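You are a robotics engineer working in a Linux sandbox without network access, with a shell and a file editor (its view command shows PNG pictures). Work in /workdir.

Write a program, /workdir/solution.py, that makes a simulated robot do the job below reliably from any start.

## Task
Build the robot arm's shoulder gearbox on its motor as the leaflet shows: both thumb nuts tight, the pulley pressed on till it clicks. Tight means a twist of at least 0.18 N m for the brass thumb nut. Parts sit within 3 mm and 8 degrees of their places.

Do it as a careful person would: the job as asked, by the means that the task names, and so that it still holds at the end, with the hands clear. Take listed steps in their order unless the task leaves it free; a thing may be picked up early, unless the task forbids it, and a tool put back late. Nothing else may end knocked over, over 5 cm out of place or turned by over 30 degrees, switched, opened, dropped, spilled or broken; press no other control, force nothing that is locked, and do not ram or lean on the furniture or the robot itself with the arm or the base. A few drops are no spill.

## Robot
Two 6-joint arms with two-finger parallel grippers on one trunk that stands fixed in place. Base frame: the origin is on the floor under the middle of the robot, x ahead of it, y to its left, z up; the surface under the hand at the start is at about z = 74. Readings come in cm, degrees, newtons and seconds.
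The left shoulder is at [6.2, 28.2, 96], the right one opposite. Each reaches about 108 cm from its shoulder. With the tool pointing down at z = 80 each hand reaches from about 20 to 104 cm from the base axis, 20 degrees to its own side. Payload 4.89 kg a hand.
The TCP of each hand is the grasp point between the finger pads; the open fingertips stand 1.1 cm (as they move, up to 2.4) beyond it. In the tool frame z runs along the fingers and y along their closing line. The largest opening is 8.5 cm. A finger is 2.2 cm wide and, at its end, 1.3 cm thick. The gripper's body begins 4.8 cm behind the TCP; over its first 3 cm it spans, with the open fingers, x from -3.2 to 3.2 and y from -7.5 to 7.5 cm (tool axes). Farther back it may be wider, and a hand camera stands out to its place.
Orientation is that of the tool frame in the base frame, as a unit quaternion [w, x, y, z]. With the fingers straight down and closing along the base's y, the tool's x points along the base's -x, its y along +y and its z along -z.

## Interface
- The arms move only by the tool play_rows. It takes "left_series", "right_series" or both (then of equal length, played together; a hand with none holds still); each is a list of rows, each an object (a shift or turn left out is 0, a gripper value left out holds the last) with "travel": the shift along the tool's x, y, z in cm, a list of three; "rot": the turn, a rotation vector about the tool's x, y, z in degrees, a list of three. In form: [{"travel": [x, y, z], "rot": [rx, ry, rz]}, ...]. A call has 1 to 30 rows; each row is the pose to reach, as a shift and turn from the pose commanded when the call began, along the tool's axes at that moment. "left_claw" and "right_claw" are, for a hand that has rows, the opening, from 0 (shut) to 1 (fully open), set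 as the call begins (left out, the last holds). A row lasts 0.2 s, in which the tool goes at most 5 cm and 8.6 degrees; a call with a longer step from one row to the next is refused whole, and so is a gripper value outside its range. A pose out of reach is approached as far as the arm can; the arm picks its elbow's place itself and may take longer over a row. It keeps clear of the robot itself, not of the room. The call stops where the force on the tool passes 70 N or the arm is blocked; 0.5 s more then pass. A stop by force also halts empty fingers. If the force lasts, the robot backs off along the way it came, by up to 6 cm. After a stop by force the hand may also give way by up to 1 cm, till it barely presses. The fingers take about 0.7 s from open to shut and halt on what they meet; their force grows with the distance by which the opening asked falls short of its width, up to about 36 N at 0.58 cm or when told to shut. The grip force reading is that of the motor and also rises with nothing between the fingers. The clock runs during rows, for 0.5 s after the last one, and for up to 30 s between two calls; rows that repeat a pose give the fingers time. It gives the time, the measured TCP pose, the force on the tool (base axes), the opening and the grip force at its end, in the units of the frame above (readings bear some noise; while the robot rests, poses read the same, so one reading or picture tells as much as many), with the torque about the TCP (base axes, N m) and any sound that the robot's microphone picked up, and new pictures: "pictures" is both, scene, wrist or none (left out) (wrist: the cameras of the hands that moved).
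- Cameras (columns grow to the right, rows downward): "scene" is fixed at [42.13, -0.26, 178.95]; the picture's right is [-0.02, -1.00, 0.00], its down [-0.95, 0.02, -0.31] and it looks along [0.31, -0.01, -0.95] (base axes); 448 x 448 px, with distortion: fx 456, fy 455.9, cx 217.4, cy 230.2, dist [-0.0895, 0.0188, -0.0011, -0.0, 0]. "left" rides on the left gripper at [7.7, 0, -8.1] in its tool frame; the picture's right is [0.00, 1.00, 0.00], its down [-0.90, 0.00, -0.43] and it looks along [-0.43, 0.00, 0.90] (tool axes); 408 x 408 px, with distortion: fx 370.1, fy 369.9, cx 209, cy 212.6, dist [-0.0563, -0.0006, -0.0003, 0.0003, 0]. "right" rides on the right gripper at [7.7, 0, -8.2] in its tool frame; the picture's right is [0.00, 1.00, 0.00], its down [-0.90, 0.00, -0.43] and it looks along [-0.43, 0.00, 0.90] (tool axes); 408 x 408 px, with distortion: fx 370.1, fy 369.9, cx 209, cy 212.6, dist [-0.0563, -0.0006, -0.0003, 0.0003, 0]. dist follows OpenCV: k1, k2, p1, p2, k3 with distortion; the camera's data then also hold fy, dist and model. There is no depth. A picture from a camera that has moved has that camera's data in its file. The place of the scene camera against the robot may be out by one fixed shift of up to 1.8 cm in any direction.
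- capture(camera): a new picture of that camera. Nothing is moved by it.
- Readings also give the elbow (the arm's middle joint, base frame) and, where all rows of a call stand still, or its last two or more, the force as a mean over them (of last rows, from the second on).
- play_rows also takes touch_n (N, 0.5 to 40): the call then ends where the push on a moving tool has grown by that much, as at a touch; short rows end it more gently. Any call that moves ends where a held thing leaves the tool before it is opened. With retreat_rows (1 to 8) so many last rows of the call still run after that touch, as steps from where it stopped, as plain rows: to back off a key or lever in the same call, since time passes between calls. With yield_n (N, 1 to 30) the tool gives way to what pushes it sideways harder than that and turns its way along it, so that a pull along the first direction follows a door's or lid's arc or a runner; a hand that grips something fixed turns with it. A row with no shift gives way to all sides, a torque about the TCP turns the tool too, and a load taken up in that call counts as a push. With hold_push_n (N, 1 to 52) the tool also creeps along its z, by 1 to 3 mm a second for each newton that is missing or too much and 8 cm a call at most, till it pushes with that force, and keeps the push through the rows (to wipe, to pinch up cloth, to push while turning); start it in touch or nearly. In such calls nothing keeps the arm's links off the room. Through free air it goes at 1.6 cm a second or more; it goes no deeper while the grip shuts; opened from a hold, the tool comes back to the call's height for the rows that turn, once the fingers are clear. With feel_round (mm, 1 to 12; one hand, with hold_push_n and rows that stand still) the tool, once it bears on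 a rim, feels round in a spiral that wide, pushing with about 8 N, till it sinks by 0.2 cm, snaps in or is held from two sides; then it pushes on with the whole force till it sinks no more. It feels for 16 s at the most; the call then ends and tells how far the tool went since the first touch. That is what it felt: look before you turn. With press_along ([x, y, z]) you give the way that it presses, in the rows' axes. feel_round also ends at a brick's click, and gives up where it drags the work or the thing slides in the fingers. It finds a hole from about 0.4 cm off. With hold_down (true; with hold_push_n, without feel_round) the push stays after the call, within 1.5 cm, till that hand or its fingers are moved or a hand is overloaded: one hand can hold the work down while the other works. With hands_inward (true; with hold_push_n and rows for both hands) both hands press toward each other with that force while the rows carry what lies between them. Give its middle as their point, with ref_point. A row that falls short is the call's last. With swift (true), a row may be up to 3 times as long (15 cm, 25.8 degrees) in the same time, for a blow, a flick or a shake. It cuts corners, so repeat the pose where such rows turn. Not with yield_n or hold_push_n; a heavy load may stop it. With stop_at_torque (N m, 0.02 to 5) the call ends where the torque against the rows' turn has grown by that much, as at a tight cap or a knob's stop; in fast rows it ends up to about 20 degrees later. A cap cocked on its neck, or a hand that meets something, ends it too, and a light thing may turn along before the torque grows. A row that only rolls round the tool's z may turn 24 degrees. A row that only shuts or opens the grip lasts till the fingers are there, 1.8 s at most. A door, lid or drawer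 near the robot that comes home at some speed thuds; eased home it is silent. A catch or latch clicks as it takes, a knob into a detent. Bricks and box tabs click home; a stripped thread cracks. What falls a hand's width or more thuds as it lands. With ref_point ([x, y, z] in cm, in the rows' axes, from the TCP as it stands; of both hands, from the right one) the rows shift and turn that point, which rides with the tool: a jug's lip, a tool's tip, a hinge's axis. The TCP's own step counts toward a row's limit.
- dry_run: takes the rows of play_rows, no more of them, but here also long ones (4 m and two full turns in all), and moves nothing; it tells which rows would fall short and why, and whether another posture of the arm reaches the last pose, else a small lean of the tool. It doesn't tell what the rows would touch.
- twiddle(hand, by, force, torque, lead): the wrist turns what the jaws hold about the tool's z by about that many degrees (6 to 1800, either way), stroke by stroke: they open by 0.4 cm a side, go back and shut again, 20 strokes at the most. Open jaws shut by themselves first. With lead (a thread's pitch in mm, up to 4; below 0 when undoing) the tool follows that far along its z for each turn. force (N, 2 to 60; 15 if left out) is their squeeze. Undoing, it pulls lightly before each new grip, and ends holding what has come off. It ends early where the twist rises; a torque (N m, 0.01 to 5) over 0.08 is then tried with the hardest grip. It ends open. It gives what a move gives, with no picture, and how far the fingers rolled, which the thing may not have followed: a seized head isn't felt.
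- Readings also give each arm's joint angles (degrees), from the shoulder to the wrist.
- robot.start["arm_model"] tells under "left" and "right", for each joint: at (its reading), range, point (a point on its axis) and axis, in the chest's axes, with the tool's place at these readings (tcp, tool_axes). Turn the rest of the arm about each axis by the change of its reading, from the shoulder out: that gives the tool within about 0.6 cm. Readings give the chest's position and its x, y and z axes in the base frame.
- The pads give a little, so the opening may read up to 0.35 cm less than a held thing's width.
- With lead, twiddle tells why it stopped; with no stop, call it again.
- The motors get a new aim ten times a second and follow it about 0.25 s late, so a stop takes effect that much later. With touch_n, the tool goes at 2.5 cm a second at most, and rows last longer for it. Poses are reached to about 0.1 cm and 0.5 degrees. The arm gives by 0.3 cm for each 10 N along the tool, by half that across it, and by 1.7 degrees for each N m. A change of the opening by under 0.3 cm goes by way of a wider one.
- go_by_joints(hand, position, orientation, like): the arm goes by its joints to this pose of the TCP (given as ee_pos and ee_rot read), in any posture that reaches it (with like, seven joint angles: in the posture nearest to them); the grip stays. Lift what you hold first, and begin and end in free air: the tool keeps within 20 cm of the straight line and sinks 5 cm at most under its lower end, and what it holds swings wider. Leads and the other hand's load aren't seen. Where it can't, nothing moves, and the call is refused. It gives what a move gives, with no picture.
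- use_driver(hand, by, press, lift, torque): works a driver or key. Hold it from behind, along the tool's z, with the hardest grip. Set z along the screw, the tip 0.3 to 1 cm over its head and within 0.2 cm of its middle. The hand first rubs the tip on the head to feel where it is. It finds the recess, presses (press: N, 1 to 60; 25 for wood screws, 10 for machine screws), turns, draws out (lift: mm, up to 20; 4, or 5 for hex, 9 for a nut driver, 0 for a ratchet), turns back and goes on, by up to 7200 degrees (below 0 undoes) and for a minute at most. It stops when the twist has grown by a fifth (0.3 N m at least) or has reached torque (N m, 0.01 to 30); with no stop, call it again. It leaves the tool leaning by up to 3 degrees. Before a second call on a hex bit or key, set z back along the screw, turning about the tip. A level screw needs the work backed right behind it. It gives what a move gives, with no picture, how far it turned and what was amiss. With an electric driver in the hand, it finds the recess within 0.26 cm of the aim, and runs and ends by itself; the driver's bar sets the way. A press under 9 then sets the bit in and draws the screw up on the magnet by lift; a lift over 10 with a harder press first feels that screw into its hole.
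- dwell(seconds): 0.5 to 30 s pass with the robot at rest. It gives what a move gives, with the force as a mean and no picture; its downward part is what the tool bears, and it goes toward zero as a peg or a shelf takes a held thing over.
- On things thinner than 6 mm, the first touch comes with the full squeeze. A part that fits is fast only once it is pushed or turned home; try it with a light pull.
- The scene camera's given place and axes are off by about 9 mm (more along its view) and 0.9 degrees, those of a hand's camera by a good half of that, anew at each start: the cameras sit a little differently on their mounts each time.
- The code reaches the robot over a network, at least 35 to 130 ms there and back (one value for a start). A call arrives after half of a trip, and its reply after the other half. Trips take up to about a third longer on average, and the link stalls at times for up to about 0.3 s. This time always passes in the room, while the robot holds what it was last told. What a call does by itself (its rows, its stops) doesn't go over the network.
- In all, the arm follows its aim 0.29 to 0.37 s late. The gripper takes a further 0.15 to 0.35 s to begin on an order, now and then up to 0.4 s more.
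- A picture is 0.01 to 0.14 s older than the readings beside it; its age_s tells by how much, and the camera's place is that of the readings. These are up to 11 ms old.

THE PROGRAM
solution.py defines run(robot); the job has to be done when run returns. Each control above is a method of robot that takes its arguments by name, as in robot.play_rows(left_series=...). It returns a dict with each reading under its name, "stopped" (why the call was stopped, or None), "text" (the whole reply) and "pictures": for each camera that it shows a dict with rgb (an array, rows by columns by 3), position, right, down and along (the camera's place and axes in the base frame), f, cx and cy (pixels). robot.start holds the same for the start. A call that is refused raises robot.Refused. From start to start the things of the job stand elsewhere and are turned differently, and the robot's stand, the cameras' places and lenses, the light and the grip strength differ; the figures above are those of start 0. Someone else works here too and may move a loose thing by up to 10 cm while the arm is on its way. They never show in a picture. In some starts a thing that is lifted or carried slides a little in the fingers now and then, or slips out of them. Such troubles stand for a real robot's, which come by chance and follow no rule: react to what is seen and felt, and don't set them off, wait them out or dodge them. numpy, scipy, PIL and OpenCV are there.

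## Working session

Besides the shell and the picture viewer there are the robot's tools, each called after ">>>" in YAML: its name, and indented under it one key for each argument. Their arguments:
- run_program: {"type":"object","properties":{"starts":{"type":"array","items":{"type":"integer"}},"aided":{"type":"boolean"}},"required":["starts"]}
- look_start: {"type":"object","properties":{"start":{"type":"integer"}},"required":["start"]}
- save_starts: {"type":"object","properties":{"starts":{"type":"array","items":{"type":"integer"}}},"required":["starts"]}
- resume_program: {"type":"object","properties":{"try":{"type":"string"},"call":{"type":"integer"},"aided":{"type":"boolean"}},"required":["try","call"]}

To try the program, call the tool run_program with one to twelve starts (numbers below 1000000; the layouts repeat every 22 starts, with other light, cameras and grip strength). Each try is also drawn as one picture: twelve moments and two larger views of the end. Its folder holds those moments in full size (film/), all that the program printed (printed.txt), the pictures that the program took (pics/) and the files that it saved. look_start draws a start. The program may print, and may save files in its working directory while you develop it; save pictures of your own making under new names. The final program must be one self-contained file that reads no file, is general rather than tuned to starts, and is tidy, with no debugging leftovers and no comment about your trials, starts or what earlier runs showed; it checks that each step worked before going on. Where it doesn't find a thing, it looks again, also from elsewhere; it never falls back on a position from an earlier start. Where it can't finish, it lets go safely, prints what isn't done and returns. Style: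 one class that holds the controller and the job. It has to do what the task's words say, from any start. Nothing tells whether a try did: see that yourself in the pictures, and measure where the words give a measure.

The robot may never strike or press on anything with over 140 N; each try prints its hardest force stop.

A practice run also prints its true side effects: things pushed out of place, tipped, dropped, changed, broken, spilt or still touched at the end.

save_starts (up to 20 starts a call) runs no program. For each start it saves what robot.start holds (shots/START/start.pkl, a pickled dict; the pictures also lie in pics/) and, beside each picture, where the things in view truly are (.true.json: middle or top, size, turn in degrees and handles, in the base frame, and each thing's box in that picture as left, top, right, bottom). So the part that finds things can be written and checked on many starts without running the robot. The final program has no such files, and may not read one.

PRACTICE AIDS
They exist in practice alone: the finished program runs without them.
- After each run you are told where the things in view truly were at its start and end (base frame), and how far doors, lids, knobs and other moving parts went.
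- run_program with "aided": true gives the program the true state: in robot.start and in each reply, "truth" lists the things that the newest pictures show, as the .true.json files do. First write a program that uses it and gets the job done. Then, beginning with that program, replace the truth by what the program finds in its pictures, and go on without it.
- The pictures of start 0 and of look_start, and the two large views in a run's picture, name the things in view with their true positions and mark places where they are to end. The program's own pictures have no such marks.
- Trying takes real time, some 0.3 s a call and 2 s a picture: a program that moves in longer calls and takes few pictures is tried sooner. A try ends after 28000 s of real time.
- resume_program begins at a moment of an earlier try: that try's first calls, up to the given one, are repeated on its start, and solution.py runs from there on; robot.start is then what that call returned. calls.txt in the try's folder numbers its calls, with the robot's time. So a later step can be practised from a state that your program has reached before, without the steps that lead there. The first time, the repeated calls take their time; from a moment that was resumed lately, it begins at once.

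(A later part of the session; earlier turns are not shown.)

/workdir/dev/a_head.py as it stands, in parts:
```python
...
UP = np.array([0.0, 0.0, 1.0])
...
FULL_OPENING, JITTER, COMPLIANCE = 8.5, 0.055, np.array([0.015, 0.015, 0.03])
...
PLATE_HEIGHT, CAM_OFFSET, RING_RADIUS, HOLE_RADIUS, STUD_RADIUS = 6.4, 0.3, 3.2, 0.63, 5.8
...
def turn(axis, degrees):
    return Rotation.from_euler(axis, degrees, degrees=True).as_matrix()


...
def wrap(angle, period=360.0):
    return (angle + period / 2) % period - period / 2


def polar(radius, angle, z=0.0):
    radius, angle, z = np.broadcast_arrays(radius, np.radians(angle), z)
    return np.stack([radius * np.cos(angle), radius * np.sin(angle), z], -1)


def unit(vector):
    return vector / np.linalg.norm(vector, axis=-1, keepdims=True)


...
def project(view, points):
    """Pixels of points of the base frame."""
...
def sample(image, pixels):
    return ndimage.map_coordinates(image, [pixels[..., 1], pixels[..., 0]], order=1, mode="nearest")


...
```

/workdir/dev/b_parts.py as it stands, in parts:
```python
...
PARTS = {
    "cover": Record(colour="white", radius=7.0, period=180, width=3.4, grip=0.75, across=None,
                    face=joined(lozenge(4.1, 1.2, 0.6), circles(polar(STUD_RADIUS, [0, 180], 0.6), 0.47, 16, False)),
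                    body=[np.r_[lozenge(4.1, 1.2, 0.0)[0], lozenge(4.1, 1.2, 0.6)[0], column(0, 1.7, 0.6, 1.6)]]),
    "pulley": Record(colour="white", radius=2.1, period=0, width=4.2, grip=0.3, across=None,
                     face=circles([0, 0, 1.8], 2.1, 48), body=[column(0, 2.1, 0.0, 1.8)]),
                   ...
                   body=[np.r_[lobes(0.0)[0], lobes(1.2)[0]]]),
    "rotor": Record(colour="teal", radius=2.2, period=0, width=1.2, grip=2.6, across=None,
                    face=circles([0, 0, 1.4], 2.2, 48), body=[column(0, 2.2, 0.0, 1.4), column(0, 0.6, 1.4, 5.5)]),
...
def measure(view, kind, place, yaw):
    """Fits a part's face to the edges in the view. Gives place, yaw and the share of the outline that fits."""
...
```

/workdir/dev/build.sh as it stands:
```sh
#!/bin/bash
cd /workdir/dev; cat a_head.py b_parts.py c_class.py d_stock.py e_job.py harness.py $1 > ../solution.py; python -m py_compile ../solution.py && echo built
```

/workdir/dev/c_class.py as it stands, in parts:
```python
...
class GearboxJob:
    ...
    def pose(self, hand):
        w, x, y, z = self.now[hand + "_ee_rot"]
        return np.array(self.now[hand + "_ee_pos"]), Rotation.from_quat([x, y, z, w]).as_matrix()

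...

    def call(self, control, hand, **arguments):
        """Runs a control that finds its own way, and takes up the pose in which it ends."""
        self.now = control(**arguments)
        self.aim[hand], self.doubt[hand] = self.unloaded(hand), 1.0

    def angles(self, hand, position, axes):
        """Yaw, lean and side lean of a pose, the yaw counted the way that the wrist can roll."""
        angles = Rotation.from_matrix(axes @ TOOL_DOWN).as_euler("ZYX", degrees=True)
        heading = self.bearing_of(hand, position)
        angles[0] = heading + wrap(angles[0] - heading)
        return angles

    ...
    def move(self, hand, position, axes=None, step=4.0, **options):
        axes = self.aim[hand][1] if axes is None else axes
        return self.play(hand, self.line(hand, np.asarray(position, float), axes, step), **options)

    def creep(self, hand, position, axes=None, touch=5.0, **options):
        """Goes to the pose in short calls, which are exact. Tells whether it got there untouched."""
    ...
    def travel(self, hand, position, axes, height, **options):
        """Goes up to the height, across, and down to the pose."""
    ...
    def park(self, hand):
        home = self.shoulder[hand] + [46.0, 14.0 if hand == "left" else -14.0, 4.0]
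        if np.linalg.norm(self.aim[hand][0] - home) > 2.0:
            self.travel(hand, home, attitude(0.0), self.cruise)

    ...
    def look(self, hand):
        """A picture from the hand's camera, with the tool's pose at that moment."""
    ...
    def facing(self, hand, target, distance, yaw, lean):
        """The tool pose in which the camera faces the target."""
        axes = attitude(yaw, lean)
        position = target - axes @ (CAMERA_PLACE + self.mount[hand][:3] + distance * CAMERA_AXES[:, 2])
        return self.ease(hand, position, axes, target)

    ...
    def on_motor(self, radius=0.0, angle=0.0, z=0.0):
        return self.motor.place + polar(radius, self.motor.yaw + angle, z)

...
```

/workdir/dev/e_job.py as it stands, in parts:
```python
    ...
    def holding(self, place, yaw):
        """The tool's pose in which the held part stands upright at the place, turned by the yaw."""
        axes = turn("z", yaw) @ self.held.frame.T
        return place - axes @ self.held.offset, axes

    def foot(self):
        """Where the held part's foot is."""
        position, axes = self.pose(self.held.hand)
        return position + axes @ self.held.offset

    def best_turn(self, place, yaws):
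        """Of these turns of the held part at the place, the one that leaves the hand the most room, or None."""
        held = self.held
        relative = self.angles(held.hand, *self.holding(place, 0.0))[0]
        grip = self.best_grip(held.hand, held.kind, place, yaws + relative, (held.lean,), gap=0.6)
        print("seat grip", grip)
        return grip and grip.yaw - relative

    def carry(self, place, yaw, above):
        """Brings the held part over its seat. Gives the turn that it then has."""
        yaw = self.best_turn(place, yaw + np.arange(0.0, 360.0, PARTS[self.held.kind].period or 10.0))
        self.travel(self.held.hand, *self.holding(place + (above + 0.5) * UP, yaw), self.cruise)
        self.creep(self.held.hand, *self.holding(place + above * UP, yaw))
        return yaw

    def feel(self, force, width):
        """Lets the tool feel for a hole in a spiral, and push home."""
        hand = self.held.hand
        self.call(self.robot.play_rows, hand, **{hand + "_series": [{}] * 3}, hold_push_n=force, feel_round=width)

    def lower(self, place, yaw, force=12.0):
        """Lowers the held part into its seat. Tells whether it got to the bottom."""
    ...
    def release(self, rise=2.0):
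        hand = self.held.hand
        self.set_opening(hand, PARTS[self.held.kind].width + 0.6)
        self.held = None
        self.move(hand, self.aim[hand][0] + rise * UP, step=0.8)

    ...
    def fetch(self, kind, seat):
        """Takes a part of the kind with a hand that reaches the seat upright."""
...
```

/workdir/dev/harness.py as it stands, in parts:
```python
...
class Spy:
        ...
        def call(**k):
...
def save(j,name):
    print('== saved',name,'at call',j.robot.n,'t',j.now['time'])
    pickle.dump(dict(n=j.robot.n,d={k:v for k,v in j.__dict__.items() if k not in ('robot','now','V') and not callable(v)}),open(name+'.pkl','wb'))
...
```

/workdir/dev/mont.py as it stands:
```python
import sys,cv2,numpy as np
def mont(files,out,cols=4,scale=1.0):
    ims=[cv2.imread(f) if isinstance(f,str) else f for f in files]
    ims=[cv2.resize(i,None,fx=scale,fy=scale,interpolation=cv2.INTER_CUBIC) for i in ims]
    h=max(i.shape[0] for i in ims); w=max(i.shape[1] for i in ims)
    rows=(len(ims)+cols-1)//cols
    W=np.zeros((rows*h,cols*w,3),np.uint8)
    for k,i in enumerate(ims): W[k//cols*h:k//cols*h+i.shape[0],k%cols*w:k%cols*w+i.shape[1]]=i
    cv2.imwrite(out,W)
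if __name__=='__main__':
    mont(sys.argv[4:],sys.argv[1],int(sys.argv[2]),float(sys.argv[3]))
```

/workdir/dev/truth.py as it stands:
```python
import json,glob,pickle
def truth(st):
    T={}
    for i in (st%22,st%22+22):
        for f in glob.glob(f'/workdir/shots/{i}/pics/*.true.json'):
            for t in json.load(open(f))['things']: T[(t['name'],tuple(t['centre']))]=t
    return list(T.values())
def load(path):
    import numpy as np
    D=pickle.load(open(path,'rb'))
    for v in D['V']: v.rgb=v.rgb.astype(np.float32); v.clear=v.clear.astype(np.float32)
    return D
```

View /tmp/m.png

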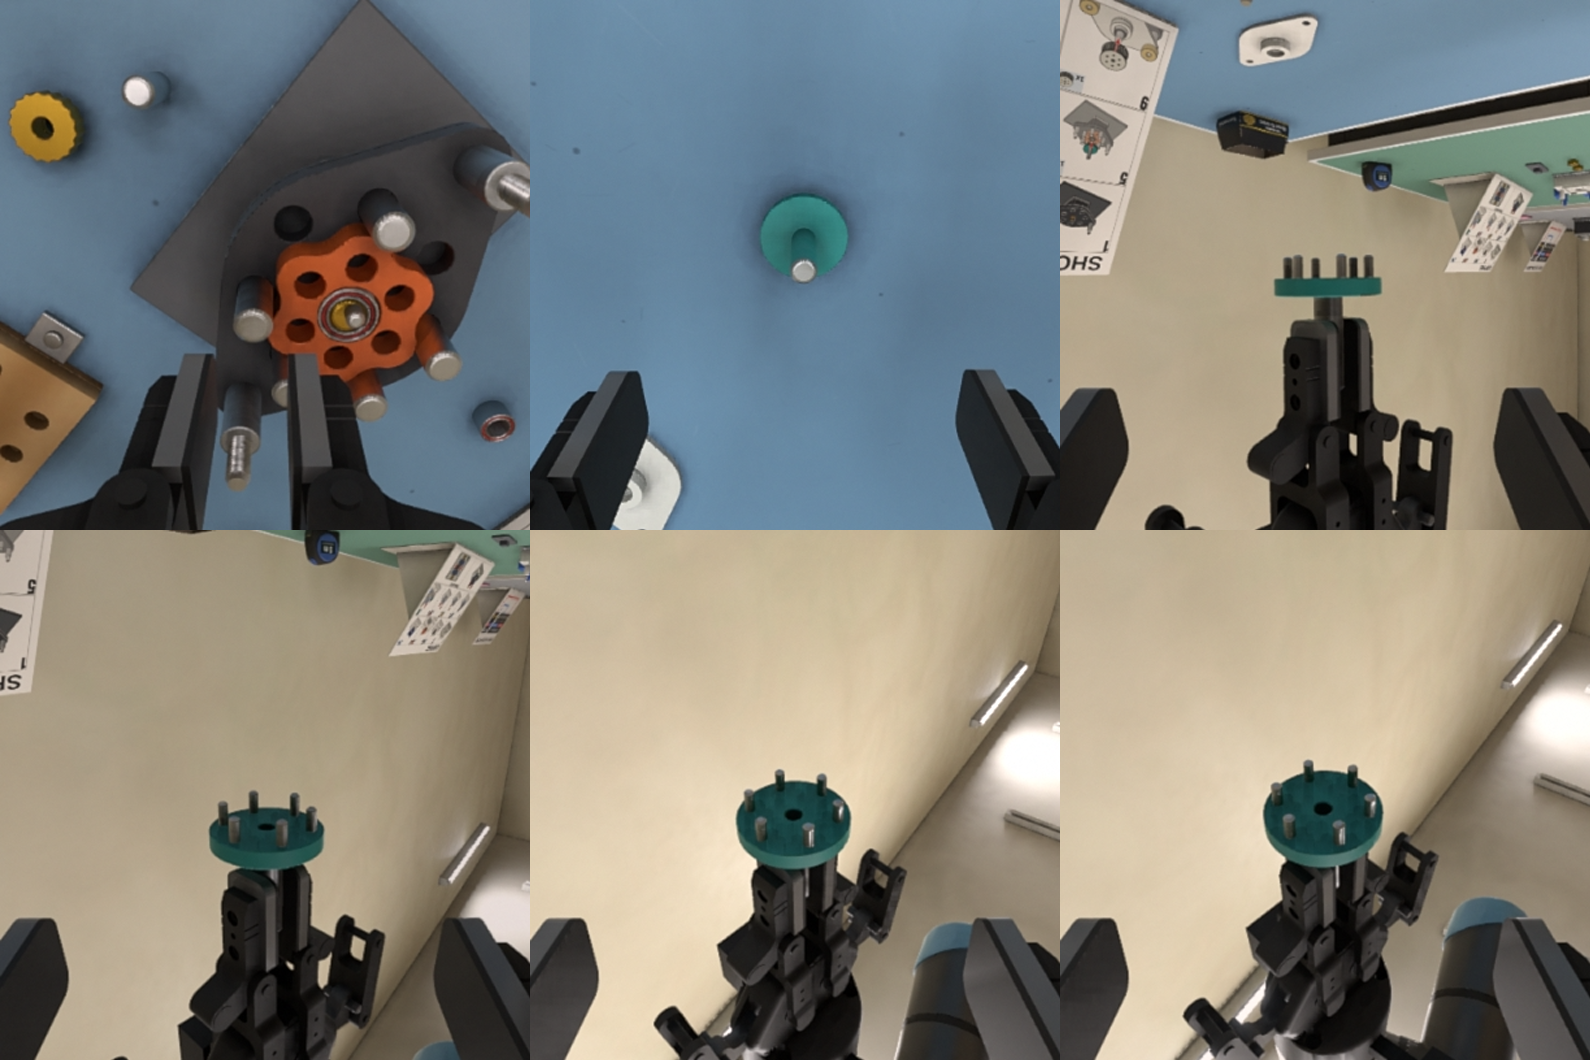

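```bash
cd /workdir/dev; cat > rot.py <<'E'
exec(''.join(open(f).read() for f in ('a_head.py','b_parts.py')))
from truth import *; import time
np.set_printoptions(precision=2,suppress=True,linewidth=200)
D=load('../runs/017_start0/log.pkl'); foot=np.array([72.37,11.81,100.046])
def drive_pins(view, foot):
    side = unit(np.cross(UP, foot - view.position))
    slope = np.linalg.norm([ndimage.gaussian_filter(np.log(view.rgb[..., k] + 20.0), 0.9, order=(0, 1)) for k in range(3)], axis=0)
    yaws, shifts, lifts = np.arange(0.0, 60.0, 0.5), np.arange(-0.3, 0.31, 0.02), np.arange(-0.3, 0.31, 0.1)
    flanks = np.array([edge * side + z * UP for edge in (-0.2, 0.2) for z in (0.15, 0.3, 0.45, 0.6)])
    points = foot + polar(1.7, yaws[:, None] + np.arange(6) * 60.0)[:, :, None] + flanks
    score = np.array([[np.sqrt(sample(slope, project(view, points + s * side + z * UP))).mean((1, 2)) for s in shifts] for z in lifts])
    k = np.unravel_index(score.argmax(), score.shape)
    prof=score.max((0,1))
    return yaws[k[2]], shifts[k[1]], lifts[k[0]], score.max(), prof[abs(wrap(yaws-yaws[k[2]],60))>6].max(), points[k[2]]+shifts[k[1]]*side+lifts[k[0]]*UP
ims=[]
for v in D['V'][-4:]:
    t=time.time(); r=drive_pins(v,foot); print(np.array(r[:5]),time.time()-t)
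    c=project(v,foot+UP*0.7).astype(int); im=cv2.resize(v.rgb[c[1]-45:c[1]+45,c[0]-60:c[0]+60,::-1].astype(np.uint8),None,fx=6,fy=6,interpolation=cv2.INTER_CUBIC)
    for p in project(v,r[5]).reshape(-1,2): cv2.circle(im,tuple(((p-c+[60.5,45.5])*6).astype(int).tolist()),2,(0,0,255),-1)
    ims.append(im)
from mont import mont; mont(ims,'/tmp/m.png',2,1)
E
python rot.py
```

```text
[36.5   0.02  0.2   0.66  0.66] 0.32335376739501953
[36.5   0.02  0.1   0.6   0.48] 0.3298304080963135
[36.    0.02  0.    0.58  0.51] 0.2829129695892334
[36.    0.   -0.1   0.59  0.49] 0.21508359909057617
```

View /tmp/m.png

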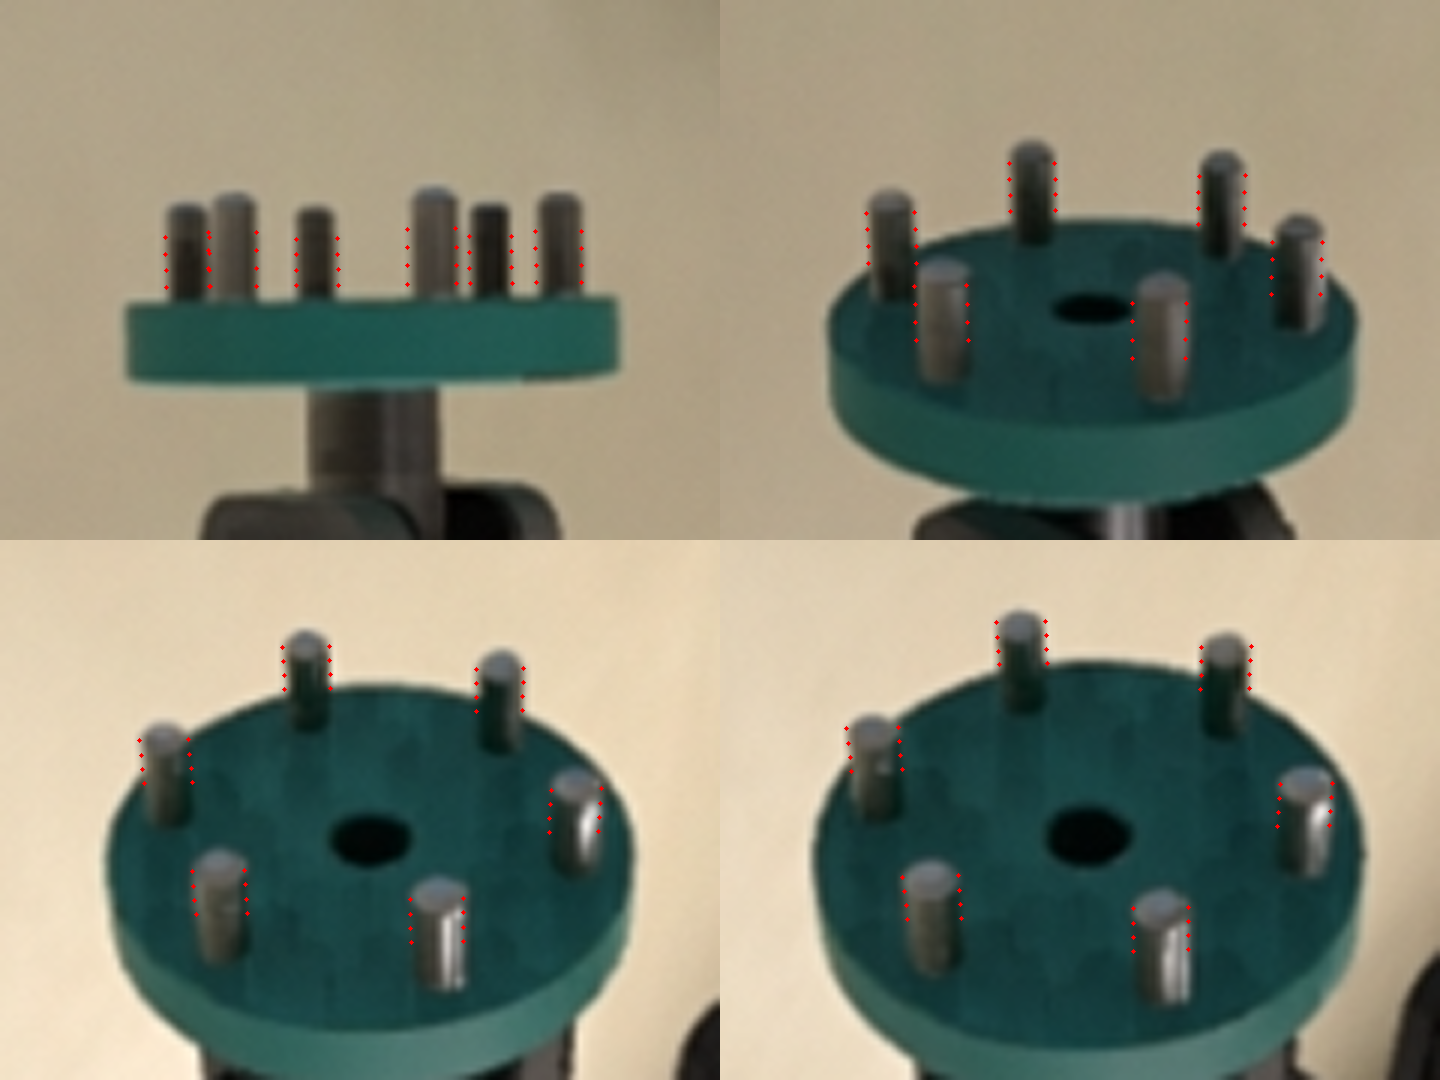

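```bash
cd /workdir/dev; cat >> b_parts.py <<'E'
def find_drive_pins(view, foot):
    """The turn of a held rotor that is seen from the side, and how far it beats any other turn."""
    side = unit(np.cross(UP, foot - view.position))
    slope = np.linalg.norm([ndimage.gaussian_filter(np.log(layer + 20.0), 0.9, order=(0, 1))
                            for layer in np.moveaxis(view.rgb, -1, 0)], axis=0)
    yaws = np.arange(0.0, 60.0, 0.25)
    flanks = np.array([edge * side + z * UP for edge in (-0.19, 0.19) for z in (0.15, 0.3, 0.45, 0.6)])
    points = foot + polar(1.7, yaws[:, None] + np.arange(6) * 60.0)[:, :, None] + flanks
    score = np.max([np.sqrt(sample(slope, project(view, points + shift * side + lift * UP))).mean((1, 2))
                    for shift in np.arange(-0.3, 0.31, 0.02) for lift in np.arange(-0.3, 0.31, 0.1)], 0)
    yaw = yaws[score.argmax()]
    return yaw, score.max() / score[abs(wrap(yaws - yaw, 60.0)) > 6.0].max()


E
python - <<'E'
s=open('/workdir/dev/b_parts.py').read()
s=s.replace('"rotor": Record(colour="teal", radius=2.2, period=0,','"rotor": Record(colour="teal", radius=2.2, period=0,')
open('/workdir/dev/b_parts.py','w').write(s)
s=open('/workdir/dev/e_job.py').read()
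s=s.replace('''    def carry(self, place, yaw, above):
        """Brings the held part over its seat. Gives the turn that it then has."""
        yaw = self.best_turn(place, yaw + np.arange(0.0, 360.0, PARTS[self.held.kind].period or 10.0))
''','''    def carry(self, place, yaw, above, period=10.0):
        """Brings the held part over its seat. Gives the turn that it then has."""
        yaw = self.best_turn(place, yaw + np.arange(0.0, 360.0, period))
''')
s+='''
    def show_rotor(self):
        """Holds the rotor up to the other hand's camera, to learn how its drive pins are turned."""
        hand = self.held.hand
        other, side = ("right", 1.0) if hand == "left" else ("left", -1.0)
        place = np.array([self.shoulder[hand][0] + 64.0, 10.0 * side, self.table_z + 23.0])
        relative = self.angles(hand, *self.holding(place, 0.0))[0]
        self.travel(hand, *self.holding(place, -relative), self.cruise)
        position, axes = self.facing(other, place + 0.5 * UP, 19.0, 55.0 * side, -85.0)
        self.move(other, position - 8.0 * axes[:, 2] + 3.0 * UP, axes, opening=FULL_OPENING)
        self.move(other, position, axes)
        yaw, margin = find_drive_pins(self.look(other), self.foot())
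        print("drive pins", yaw, margin)
        self.held.frame = self.pose(hand)[1].T @ turn("z", yaw)
        self.move(other, position - 8.0 * axes[:, 2] + 3.0 * UP, axes)
        self.park(other)
'''
open('/workdir/dev/e_job.py','w').write(s)
E
cat > x7.py <<'E'
STATE='/workdir/runs/010_start0/s0.pkl'
def experiment(j):
    j.cruise=93.0
    def hl(): return j.look(j.held.hand if j.held else j.working)
    def done(kind,seat,yaw): j.release(4); j.fitted.append(Record(kind=kind,place=seat,yaw=yaw)); hl()
    seat=j.on_motor(CAM_OFFSET); j.fetch('bearing',seat)
    yaw=j.carry(j.on_motor(0.15),0,2.2); hl(); j.creep(j.held.hand,*j.holding(j.on_motor(0.15,0,1.5),yaw)); print(j.lower(seat,yaw)); done('bearing',seat,yaw)
    j.fetch('disc',seat); yaw=j.carry(seat,j.motor.yaw+30,2.2,60); hl(); print(j.lower(seat,yaw)); done('disc',seat,yaw)
    for k in (0,3,4):
        seat=j.on_motor(RING_RADIUS,k*360/7,-1.0); j.fetch('pin',seat); yaw=j.carry(seat,0,2.5); hl(); print(j.lower(seat,yaw)); done('pin',seat,yaw)
    dy=measure(j.V[-1],'disc',j.on_motor(CAM_OFFSET),j.motor.yaw+30); print('disc',dy)
    seat=j.on_motor(0,0,0.45); j.fetch('rotor',seat); j.show_rotor(); yaw=j.carry(seat,dy[1],2.3,60); hl(); print(j.lower(seat,yaw)); done('rotor',seat,yaw)
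    j.cruise=94.0
    seat=j.on_motor(0,0,2.4); j.fetch('cover',seat); yaw=j.carry(seat,j.motor.yaw,4.0,180); hl(); print(j.lower(seat,yaw)); done('cover',seat,yaw)
    save(j,'s7')
    for a,lead in ((180,1.25),(0,2.0)):
        seat=j.on_motor(STUD_RADIUS,a,3.0); j.fetch('nut',seat); yaw=j.carry(seat,0,1.7); hl(); h=j.held.hand
        j.creep(h,*j.holding(seat,yaw)); print('nut at',j.foot()-seat); hl()
        j.feel(6,2); print('nut at',j.foot()-seat); hl()
        for k in range(4):
            j.call(j.robot.twiddle,h,hand=h,by=720 if k==0 else 1440,lead=lead,torque=0.25); print('nut at',j.foot()-seat,j.angles(h,*j.pose(h))); hl()
            if j.now['stopped']: break
        done('nut',seat,yaw)
    save(j,'s8')
    seat=j.on_motor(0,0,3.0); j.fetch('bearing',seat); yaw=j.carry(seat+0.6*UP,0,2.8); hl(); h=j.held.hand
    print(j.lower(seat+0.5*UP,yaw)); done('bearing',seat,yaw)
    save(j,'s9')
    seat=j.on_motor(0,0,4.35); j.fetch('pulley',seat); yaw=j.carry(seat,0,2.0); hl(); h=j.held.hand
    j.robot.verbose=True
    j.creep(h,*j.holding(seat,yaw)); print('pulley at',j.foot()-seat); hl()
    j.feel(10,2); print('pulley at',j.foot()-seat); hl()
    for f in (15,25,35,45):
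        j.call(j.robot.play_rows,h,**{h+'_series':[{}]*8},hold_push_n=f); print('pulley at',j.foot()-seat); hl()
        if 'click' in j.now['text']: break
    done('pulley',seat,yaw)
E
./build.sh x7.py
```

```text
built
```

>>> resume_program:
  try: "010_start0"
  call: 77

```text
start 0: the program ran to its end; ended at 443 s after 213 calls; force stops 0; side effects: gb nut1 is still touched; picture: runs/018_start0/film.png
truly, at the start (base frame, cm): steel bearing middle [95.7, 7.8, 74.6], turned 27.0 degrees; steel bearing middle [71.4, 14.0, 74.6], turned -114.0 degrees; orange lobed disc middle [84.0, -4.2, 74.6], turned 109.0 degrees; steel ring pin middle [72.8, 19.0, 75.7], turned -64.0 degrees; steel ring pin middle [84.5, -14.3, 75.7], turned 155.0 degrees; steel ring pin middle [82.1, 24.3, 75.7], turned 122.0 degrees; steel ring pin middle [89.9, 9.6, 75.7], turned 145.0 degrees; steel ring pin middle [88.6, 23.8, 75.7], turned 51.0 degrees; steel ring pin middle [66.1, -14.5, 75.7], turned -22.0 degrees; steel ring pin middle [65.7, 11.6, 75.7], turned -71.0 degrees; teal output rotor middle [76.8, 45.8, 76.8], turned 6.0 degrees; white gearbox cover middle [97.1, 36.3, 74.8], turned 15.0 degrees; brass thumb nut middle [64.9, -20.8, 74.7], turned 109.0 degrees; brass thumb nut middle [68.7, 6.2, 74.7], turned -94.0 degrees; white timing pulley middle [93.4, -11.1, 74.9], turned -168.0 degrees; shoulder motor middle [81.0, 10.0, 79.3], turned -90.0 degrees
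truly, at the end (base frame, cm): steel bearing middle [95.7, 7.8, 74.6], turned 27.0 degrees; steel ring pin middle [84.5, -14.3, 75.7], turned 155.0 degrees; steel ring pin middle [82.1, 24.3, 75.7], turned 122.0 degrees; steel ring pin middle [79.6, 12.9, 81.1], turned 87.0 degrees; steel ring pin middle [66.1, -14.5, 75.7], turned -22.0 degrees; steel ring pin middle [65.7, 11.6, 75.7], turned -71.0 degrees; teal output rotor middle [80.9, 10.0, 83.5], turned -30.0 degrees; white gearbox cover middle [80.9, 10.0, 83.7], turned 90.0 degrees; brass thumb nut middle [64.9, -20.8, 74.7], turned 109.0 degrees; brass thumb nut middle [80.9, 15.8, 84.8], turned -84.0 degrees; white timing pulley middle [93.4, -11.1, 74.9], turned -168.0 degrees; shoulder motor middle [81.0, 10.0, 79.3], turned -90.0 degrees; leaflet middle [113.2, 6.7, 87.3], turned -88.0 degrees
```

```bash
cd /workdir; cat runs/018_start0/out.txt | sed 's/np.float64//g' | grep -v "^seat grip\|^fetch"
```

```text
locate bearing [71.404 14.093 73.994] 0.972 [71.304 14.093 73.994] [71.308 14.051 73.994] -0.0 0.972
gripped bearing 1.91 35.6 [0.066 0.021 2.976] [0.4, -0.3, -0.5]
   #96 t=152.9 play_rows l {'touch_n': 5.0} pos=[80.97, 9.6, 84.46] F=[0.6, 1.5, 0.3] T=[0.08, -0.02, -0.03] w=1.91 | stopped in row 3 (left hand): TOUCH
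lowered [-0.008  0.002  1.09 ] [0.6 1.5 0.3]
   #97 t=155.8 play_rows l {'hold_push_n': 12.0, 'feel_round': 2.0} pos=[80.94, 9.7, 83.34] F=[0.2, 0.6, 1.6] T=[0.03, -0.04, -0.01] w=1.91 | the left tool went since the first touch: [-0.04, 0.08, -1.1] stopped in row 3 (left hand): it sank and bears again, or is held from two sides; the commanded pose is now the measured one
felt [-0.033  0.073 -0.03 ]
True
locate disc [84.004 -4.357 73.994] 0.829 [83.904 -4.157 73.994] [84.026 -4.256 73.994] 18.778 0.94
gripped disc 5.08 35.6 [0.002 0.023 2.526] [0.0, 0.3, 0.0]
   #120 t=186.1 play_rows l {'touch_n': 5.0} pos=[81.07, 9.65, 82.93] F=[-0.1, 0.2, -0.6] T=[-0.02, 0.02, -0.01] w=5.08 | stopped in row 3 (left hand): TOUCH
lowered [ 0.084 -0.036  0.01 ] [-0.1  0.2 -0.6]
True
locate pin [72.754 18.893 73.994] 1.0 [72.754 18.993 73.994] [72.746 18.98  73.994] 0.0 1.0
gripped pin 1.19 35.9 [ 0.036 -0.05   4.806] [0.5, -0.3, 0.3]
   #144 t=219.2 play_rows l {'touch_n': 5.0} pos=[81.09, 6.74, 84.19] F=[-1.1, 0.5, 0.7] T=[0.01, 0.06, -0.01] w=1.19 | stopped in row 3 (left hand): TOUCH
lowered [ 0.058  0.007 -0.01 ] [-1.1  0.5  0.7]
True
locate pin [89.854  9.593 73.994] 1.0 [89.954  9.593 73.994] [89.907  9.659 73.994] 0.0 1.0
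gripped pin 1.21 35.9 [0.078 0.079 4.935] [0.4, -0.5, 1.0]
   #169 t=254.4 play_rows l {'touch_n': 5.0} pos=[82.39, 12.81, 84.33] F=[0.0, -0.1, 0.8] T=[0.03, 0.0, 0.0] w=1.21 | stopped in row 3 (left hand): TOUCH
lowered [-0.028  0.024  0.   ] [ 0.  -0.1  0.8]
True
locate pin [88.654 23.843 73.994] 1.0 [88.554 23.843 73.994] [88.557 23.849 73.994] -0.0 1.0
gripped pin 1.2 35.7 [-0.087  0.04   4.786] [-0.5, 0.4, 0.5]
   #192 t=284.9 play_rows l {'touch_n': 5.0} pos=[79.57, 12.77, 85.04] F=[-1.5, 0.4, -0.8] T=[-0.02, 0.07, -0.04] w=1.2 | stopped in row 3 (left hand): TOUCH
lowered [-0.011 -0.041  0.86 ] [-1.5  0.4 -0.8]
   #193 t=302.8 play_rows l {'hold_push_n': 12.0, 'feel_round': 2.0} pos=[79.41, 12.92, 84.13] F=[8.9, -7.3, 7.4] T=[-0.24, -0.35, -0.04] w=1.2 | the left tool went since the first touch: [-0.18, 0.14, -0.07]
felt [-0.075  0.048 -0.049]
True
disc (array([81.047,  9.724, 80.394]), (-60.19969199551768), (0.6369047619047619))
locate rotor [76.654 45.743 73.994] 0.875 [76.754 45.743 73.994] [76.773 45.794 73.994] -0.0 0.875
gripped rotor 1.2 35.5 [0.065 0.129 5.106] [-0.4, 0.7, -0.8]
drive pins 25.25 1.174
   #223 t=349.4 play_rows l {'touch_n': 5.0} pos=[81.05, 9.91, 85.91] F=[0.3, -0.2, 1.0] T=[0.01, 0.0, -0.01] w=1.2 | stopped in row 3 (left hand): TOUCH
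lowered [-0.016 -0.019 -0.04 ] [ 0.3 -0.2  1. ]
True
locate cover [97.054 36.293 73.994] 0.982 [97.054 36.293 73.994] [97.064 36.326 73.994] 14.585 1.0
gripped cover 3.29 35.4 [ 0.302 -0.047  3.333] [0.1, -0.2, 0.4]
   #242 t=376.3 play_rows l {'touch_n': 3.0} pos=[94.23, 36.06, 77.34] F=[-0.9, -1.0, 0.6] T=[0.01, -0.05, 0.0] w=3.29 | stopped in row 3 (left hand): TOUCH
set down [94.504 35.993 73.994] [-0.007  0.085  0.009]
locate cover [94.497 36.079 73.994] 1.0 [94.497 36.079 73.994] [94.507 36.07  73.994] 20.138 0.963
gripped cover 3.37 35.7 [-0.104  0.049  3.295] [-0.2, -0.3, -0.8]
   #267 t=411.3 play_rows l {'touch_n': 5.0} pos=[80.93, 9.87, 86.17] F=[0.0, -0.6, 1.7] T=[-0.04, 0.0, 0.0] w=3.31 | stopped in row 3 (left hand): TOUCH
lowered [-0.029 -0.023  0.081] [ 0.  -0.6  1.7]
True
== saved s7 at call 270 t 415.2
locate nut [68.704  6.143 73.994] 0.997 [68.704  6.243 73.994] [68.718  6.198 73.994] -0.0 1.0
gripped nut 2.72 36.0 [-0.147 -0.013  2.815] [0.0, 0.0, -0.2]
   #287 t=438.4 play_rows l {'touch_n': 5.0} pos=[80.77, 15.76, 87.45] F=[-0.8, -0.7, 1.2] T=[-0.01, -0.03, -0.02] w=2.72 | stopped in row 3 (left hand): TOUCH
nut at [-0.111 -0.055  1.24 ]
   #289 t=442.6 play_rows l {'hold_push_n': 6, 'feel_round': 2} pos=[80.8, 15.83, 86.93] F=[1.5, 0.6, 0.7] T=[0.0, 0.0, 0.02] w=2.72 | the left tool went since the first touch: [0.06, 0.09, -0.53] stopped in row 3 (left hand): it sank and bears again, or is held from two sides; the commanded pose is now the measured one
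nut at [-0.081  0.015  0.72 ]
Traceback (most recent call last):
  File "solution.py", line 949, in run
    try: experiment(j)
         ~~~~~~~~~~^^^
  File "solution.py", line 972, in experiment
    j.call(j.robot.twiddle,h,hand=h,by=720 if k==0 else 1440,lead=lead,torque=0.25); print('nut at',j.foot()-seat,j.angles(h,*j.pose(h))); hl()
    ~~~~~~^^^^^^^^^^^^^^^^^^^^^^^^^^^^^^^^^^^^^^^^^^^^^^^^^^^^^^^^^^^^^^^^^^^^^^^^^
TypeError: GearboxJob.call() got multiple values for argument 'hand'
```

```bash
cd /workdir/dev; sed -i 's/def call(self, control, hand, \*\*arguments):/def call(self, control, hand, \/, **arguments):/' c_class.py
python - <<'E'
s=open('x7.py').read()
i=s.index("    seat=j.on_motor(CAM_OFFSET); j.fetch('bearing'"); k=s.index("    for a,lead in")
s=s[:i]+"    j.cruise=94.0; hl()\n"+s[k:]
s=s.replace("010_start0/s0","018_start0/s7")
open('x8.py','w').write(s)
E
./build.sh x8.py; python mont.py /tmp/m.png 4 1 $(ls ../runs/018_start0/pics/*.png | tail -n 12)
```

```text
built
```

View /tmp/m.png

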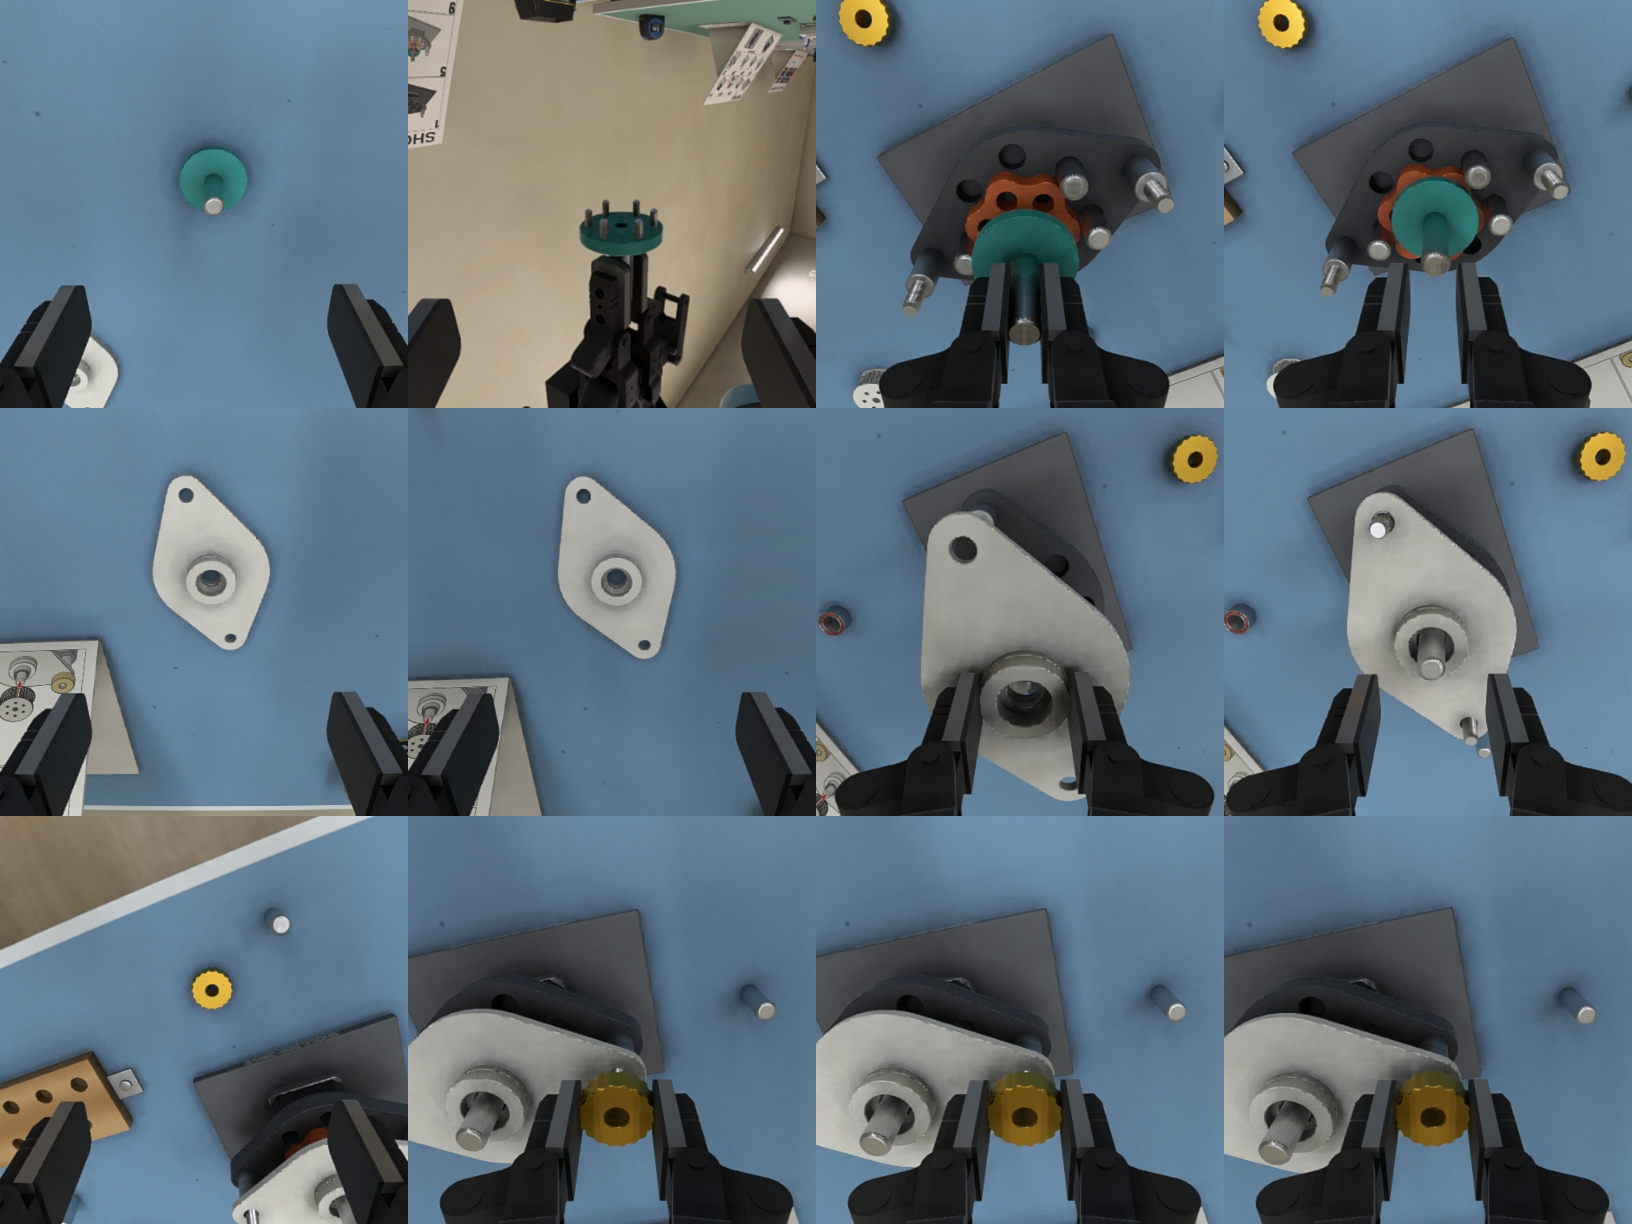

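>>> resume_program:
  try: "018_start0"
  call: 270

```text
start 0: the program ran to its end; ended at 1034 s after 162 calls; force stops 0; side effects: none; picture: runs/019_start0/film.png
truly, at the start (base frame, cm): steel bearing middle [95.7, 7.8, 74.6], turned 27.0 degrees; steel bearing middle [71.4, 14.0, 74.6], turned -114.0 degrees; orange lobed disc middle [84.0, -4.2, 74.6], turned 109.0 degrees; steel ring pin middle [72.8, 19.0, 75.7], turned -64.0 degrees; steel ring pin middle [84.5, -14.3, 75.7], turned 155.0 degrees; steel ring pin middle [82.1, 24.3, 75.7], turned 122.0 degrees; steel ring pin middle [89.9, 9.6, 75.7], turned 145.0 degrees; steel ring pin middle [88.6, 23.8, 75.7], turned 51.0 degrees; steel ring pin middle [66.1, -14.5, 75.7], turned -22.0 degrees; steel ring pin middle [65.7, 11.6, 75.7], turned -71.0 degrees; teal output rotor middle [76.8, 45.8, 76.8], turned 6.0 degrees; white gearbox cover middle [97.1, 36.3, 74.8], turned 15.0 degrees; brass thumb nut middle [64.9, -20.8, 74.7], turned 109.0 degrees; brass thumb nut middle [68.7, 6.2, 74.7], turned -94.0 degrees; white timing pulley middle [93.4, -11.1, 74.9], turned -168.0 degrees; shoulder motor middle [81.0, 10.0, 79.3], turned -90.0 degrees
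truly, at the end (base frame, cm): orange lobed disc middle [81.0, 9.8, 81.0], turned 90.0 degrees; steel ring pin middle [81.0, 6.8, 81.1], turned -143.0 degrees; steel ring pin middle [84.5, -14.3, 75.7], turned 155.0 degrees; steel ring pin middle [82.1, 24.3, 75.7], turned 122.0 degrees; steel ring pin middle [82.4, 12.9, 81.1], turned 75.0 degrees; steel ring pin middle [79.6, 12.9, 81.1], turned 85.0 degrees; steel ring pin middle [66.1, -14.5, 75.7], turned -22.0 degrees; steel ring pin middle [65.7, 11.6, 75.7], turned -71.0 degrees; white gearbox cover middle [97.1, 36.3, 74.8], turned 15.0 degrees; brass thumb nut middle [81.0, 4.2, 84.1], turned 139.0 degrees; brass thumb nut middle [81.0, 15.8, 84.1], turned -79.0 degrees; white timing pulley middle [81.3, 10.1, 83.9], turned -138.0 degrees; shoulder motor middle [81.0, 10.0, 79.3], turned -90.0 degrees; leaflet middle [113.2, 6.7, 87.3], turned -88.0 degrees
```

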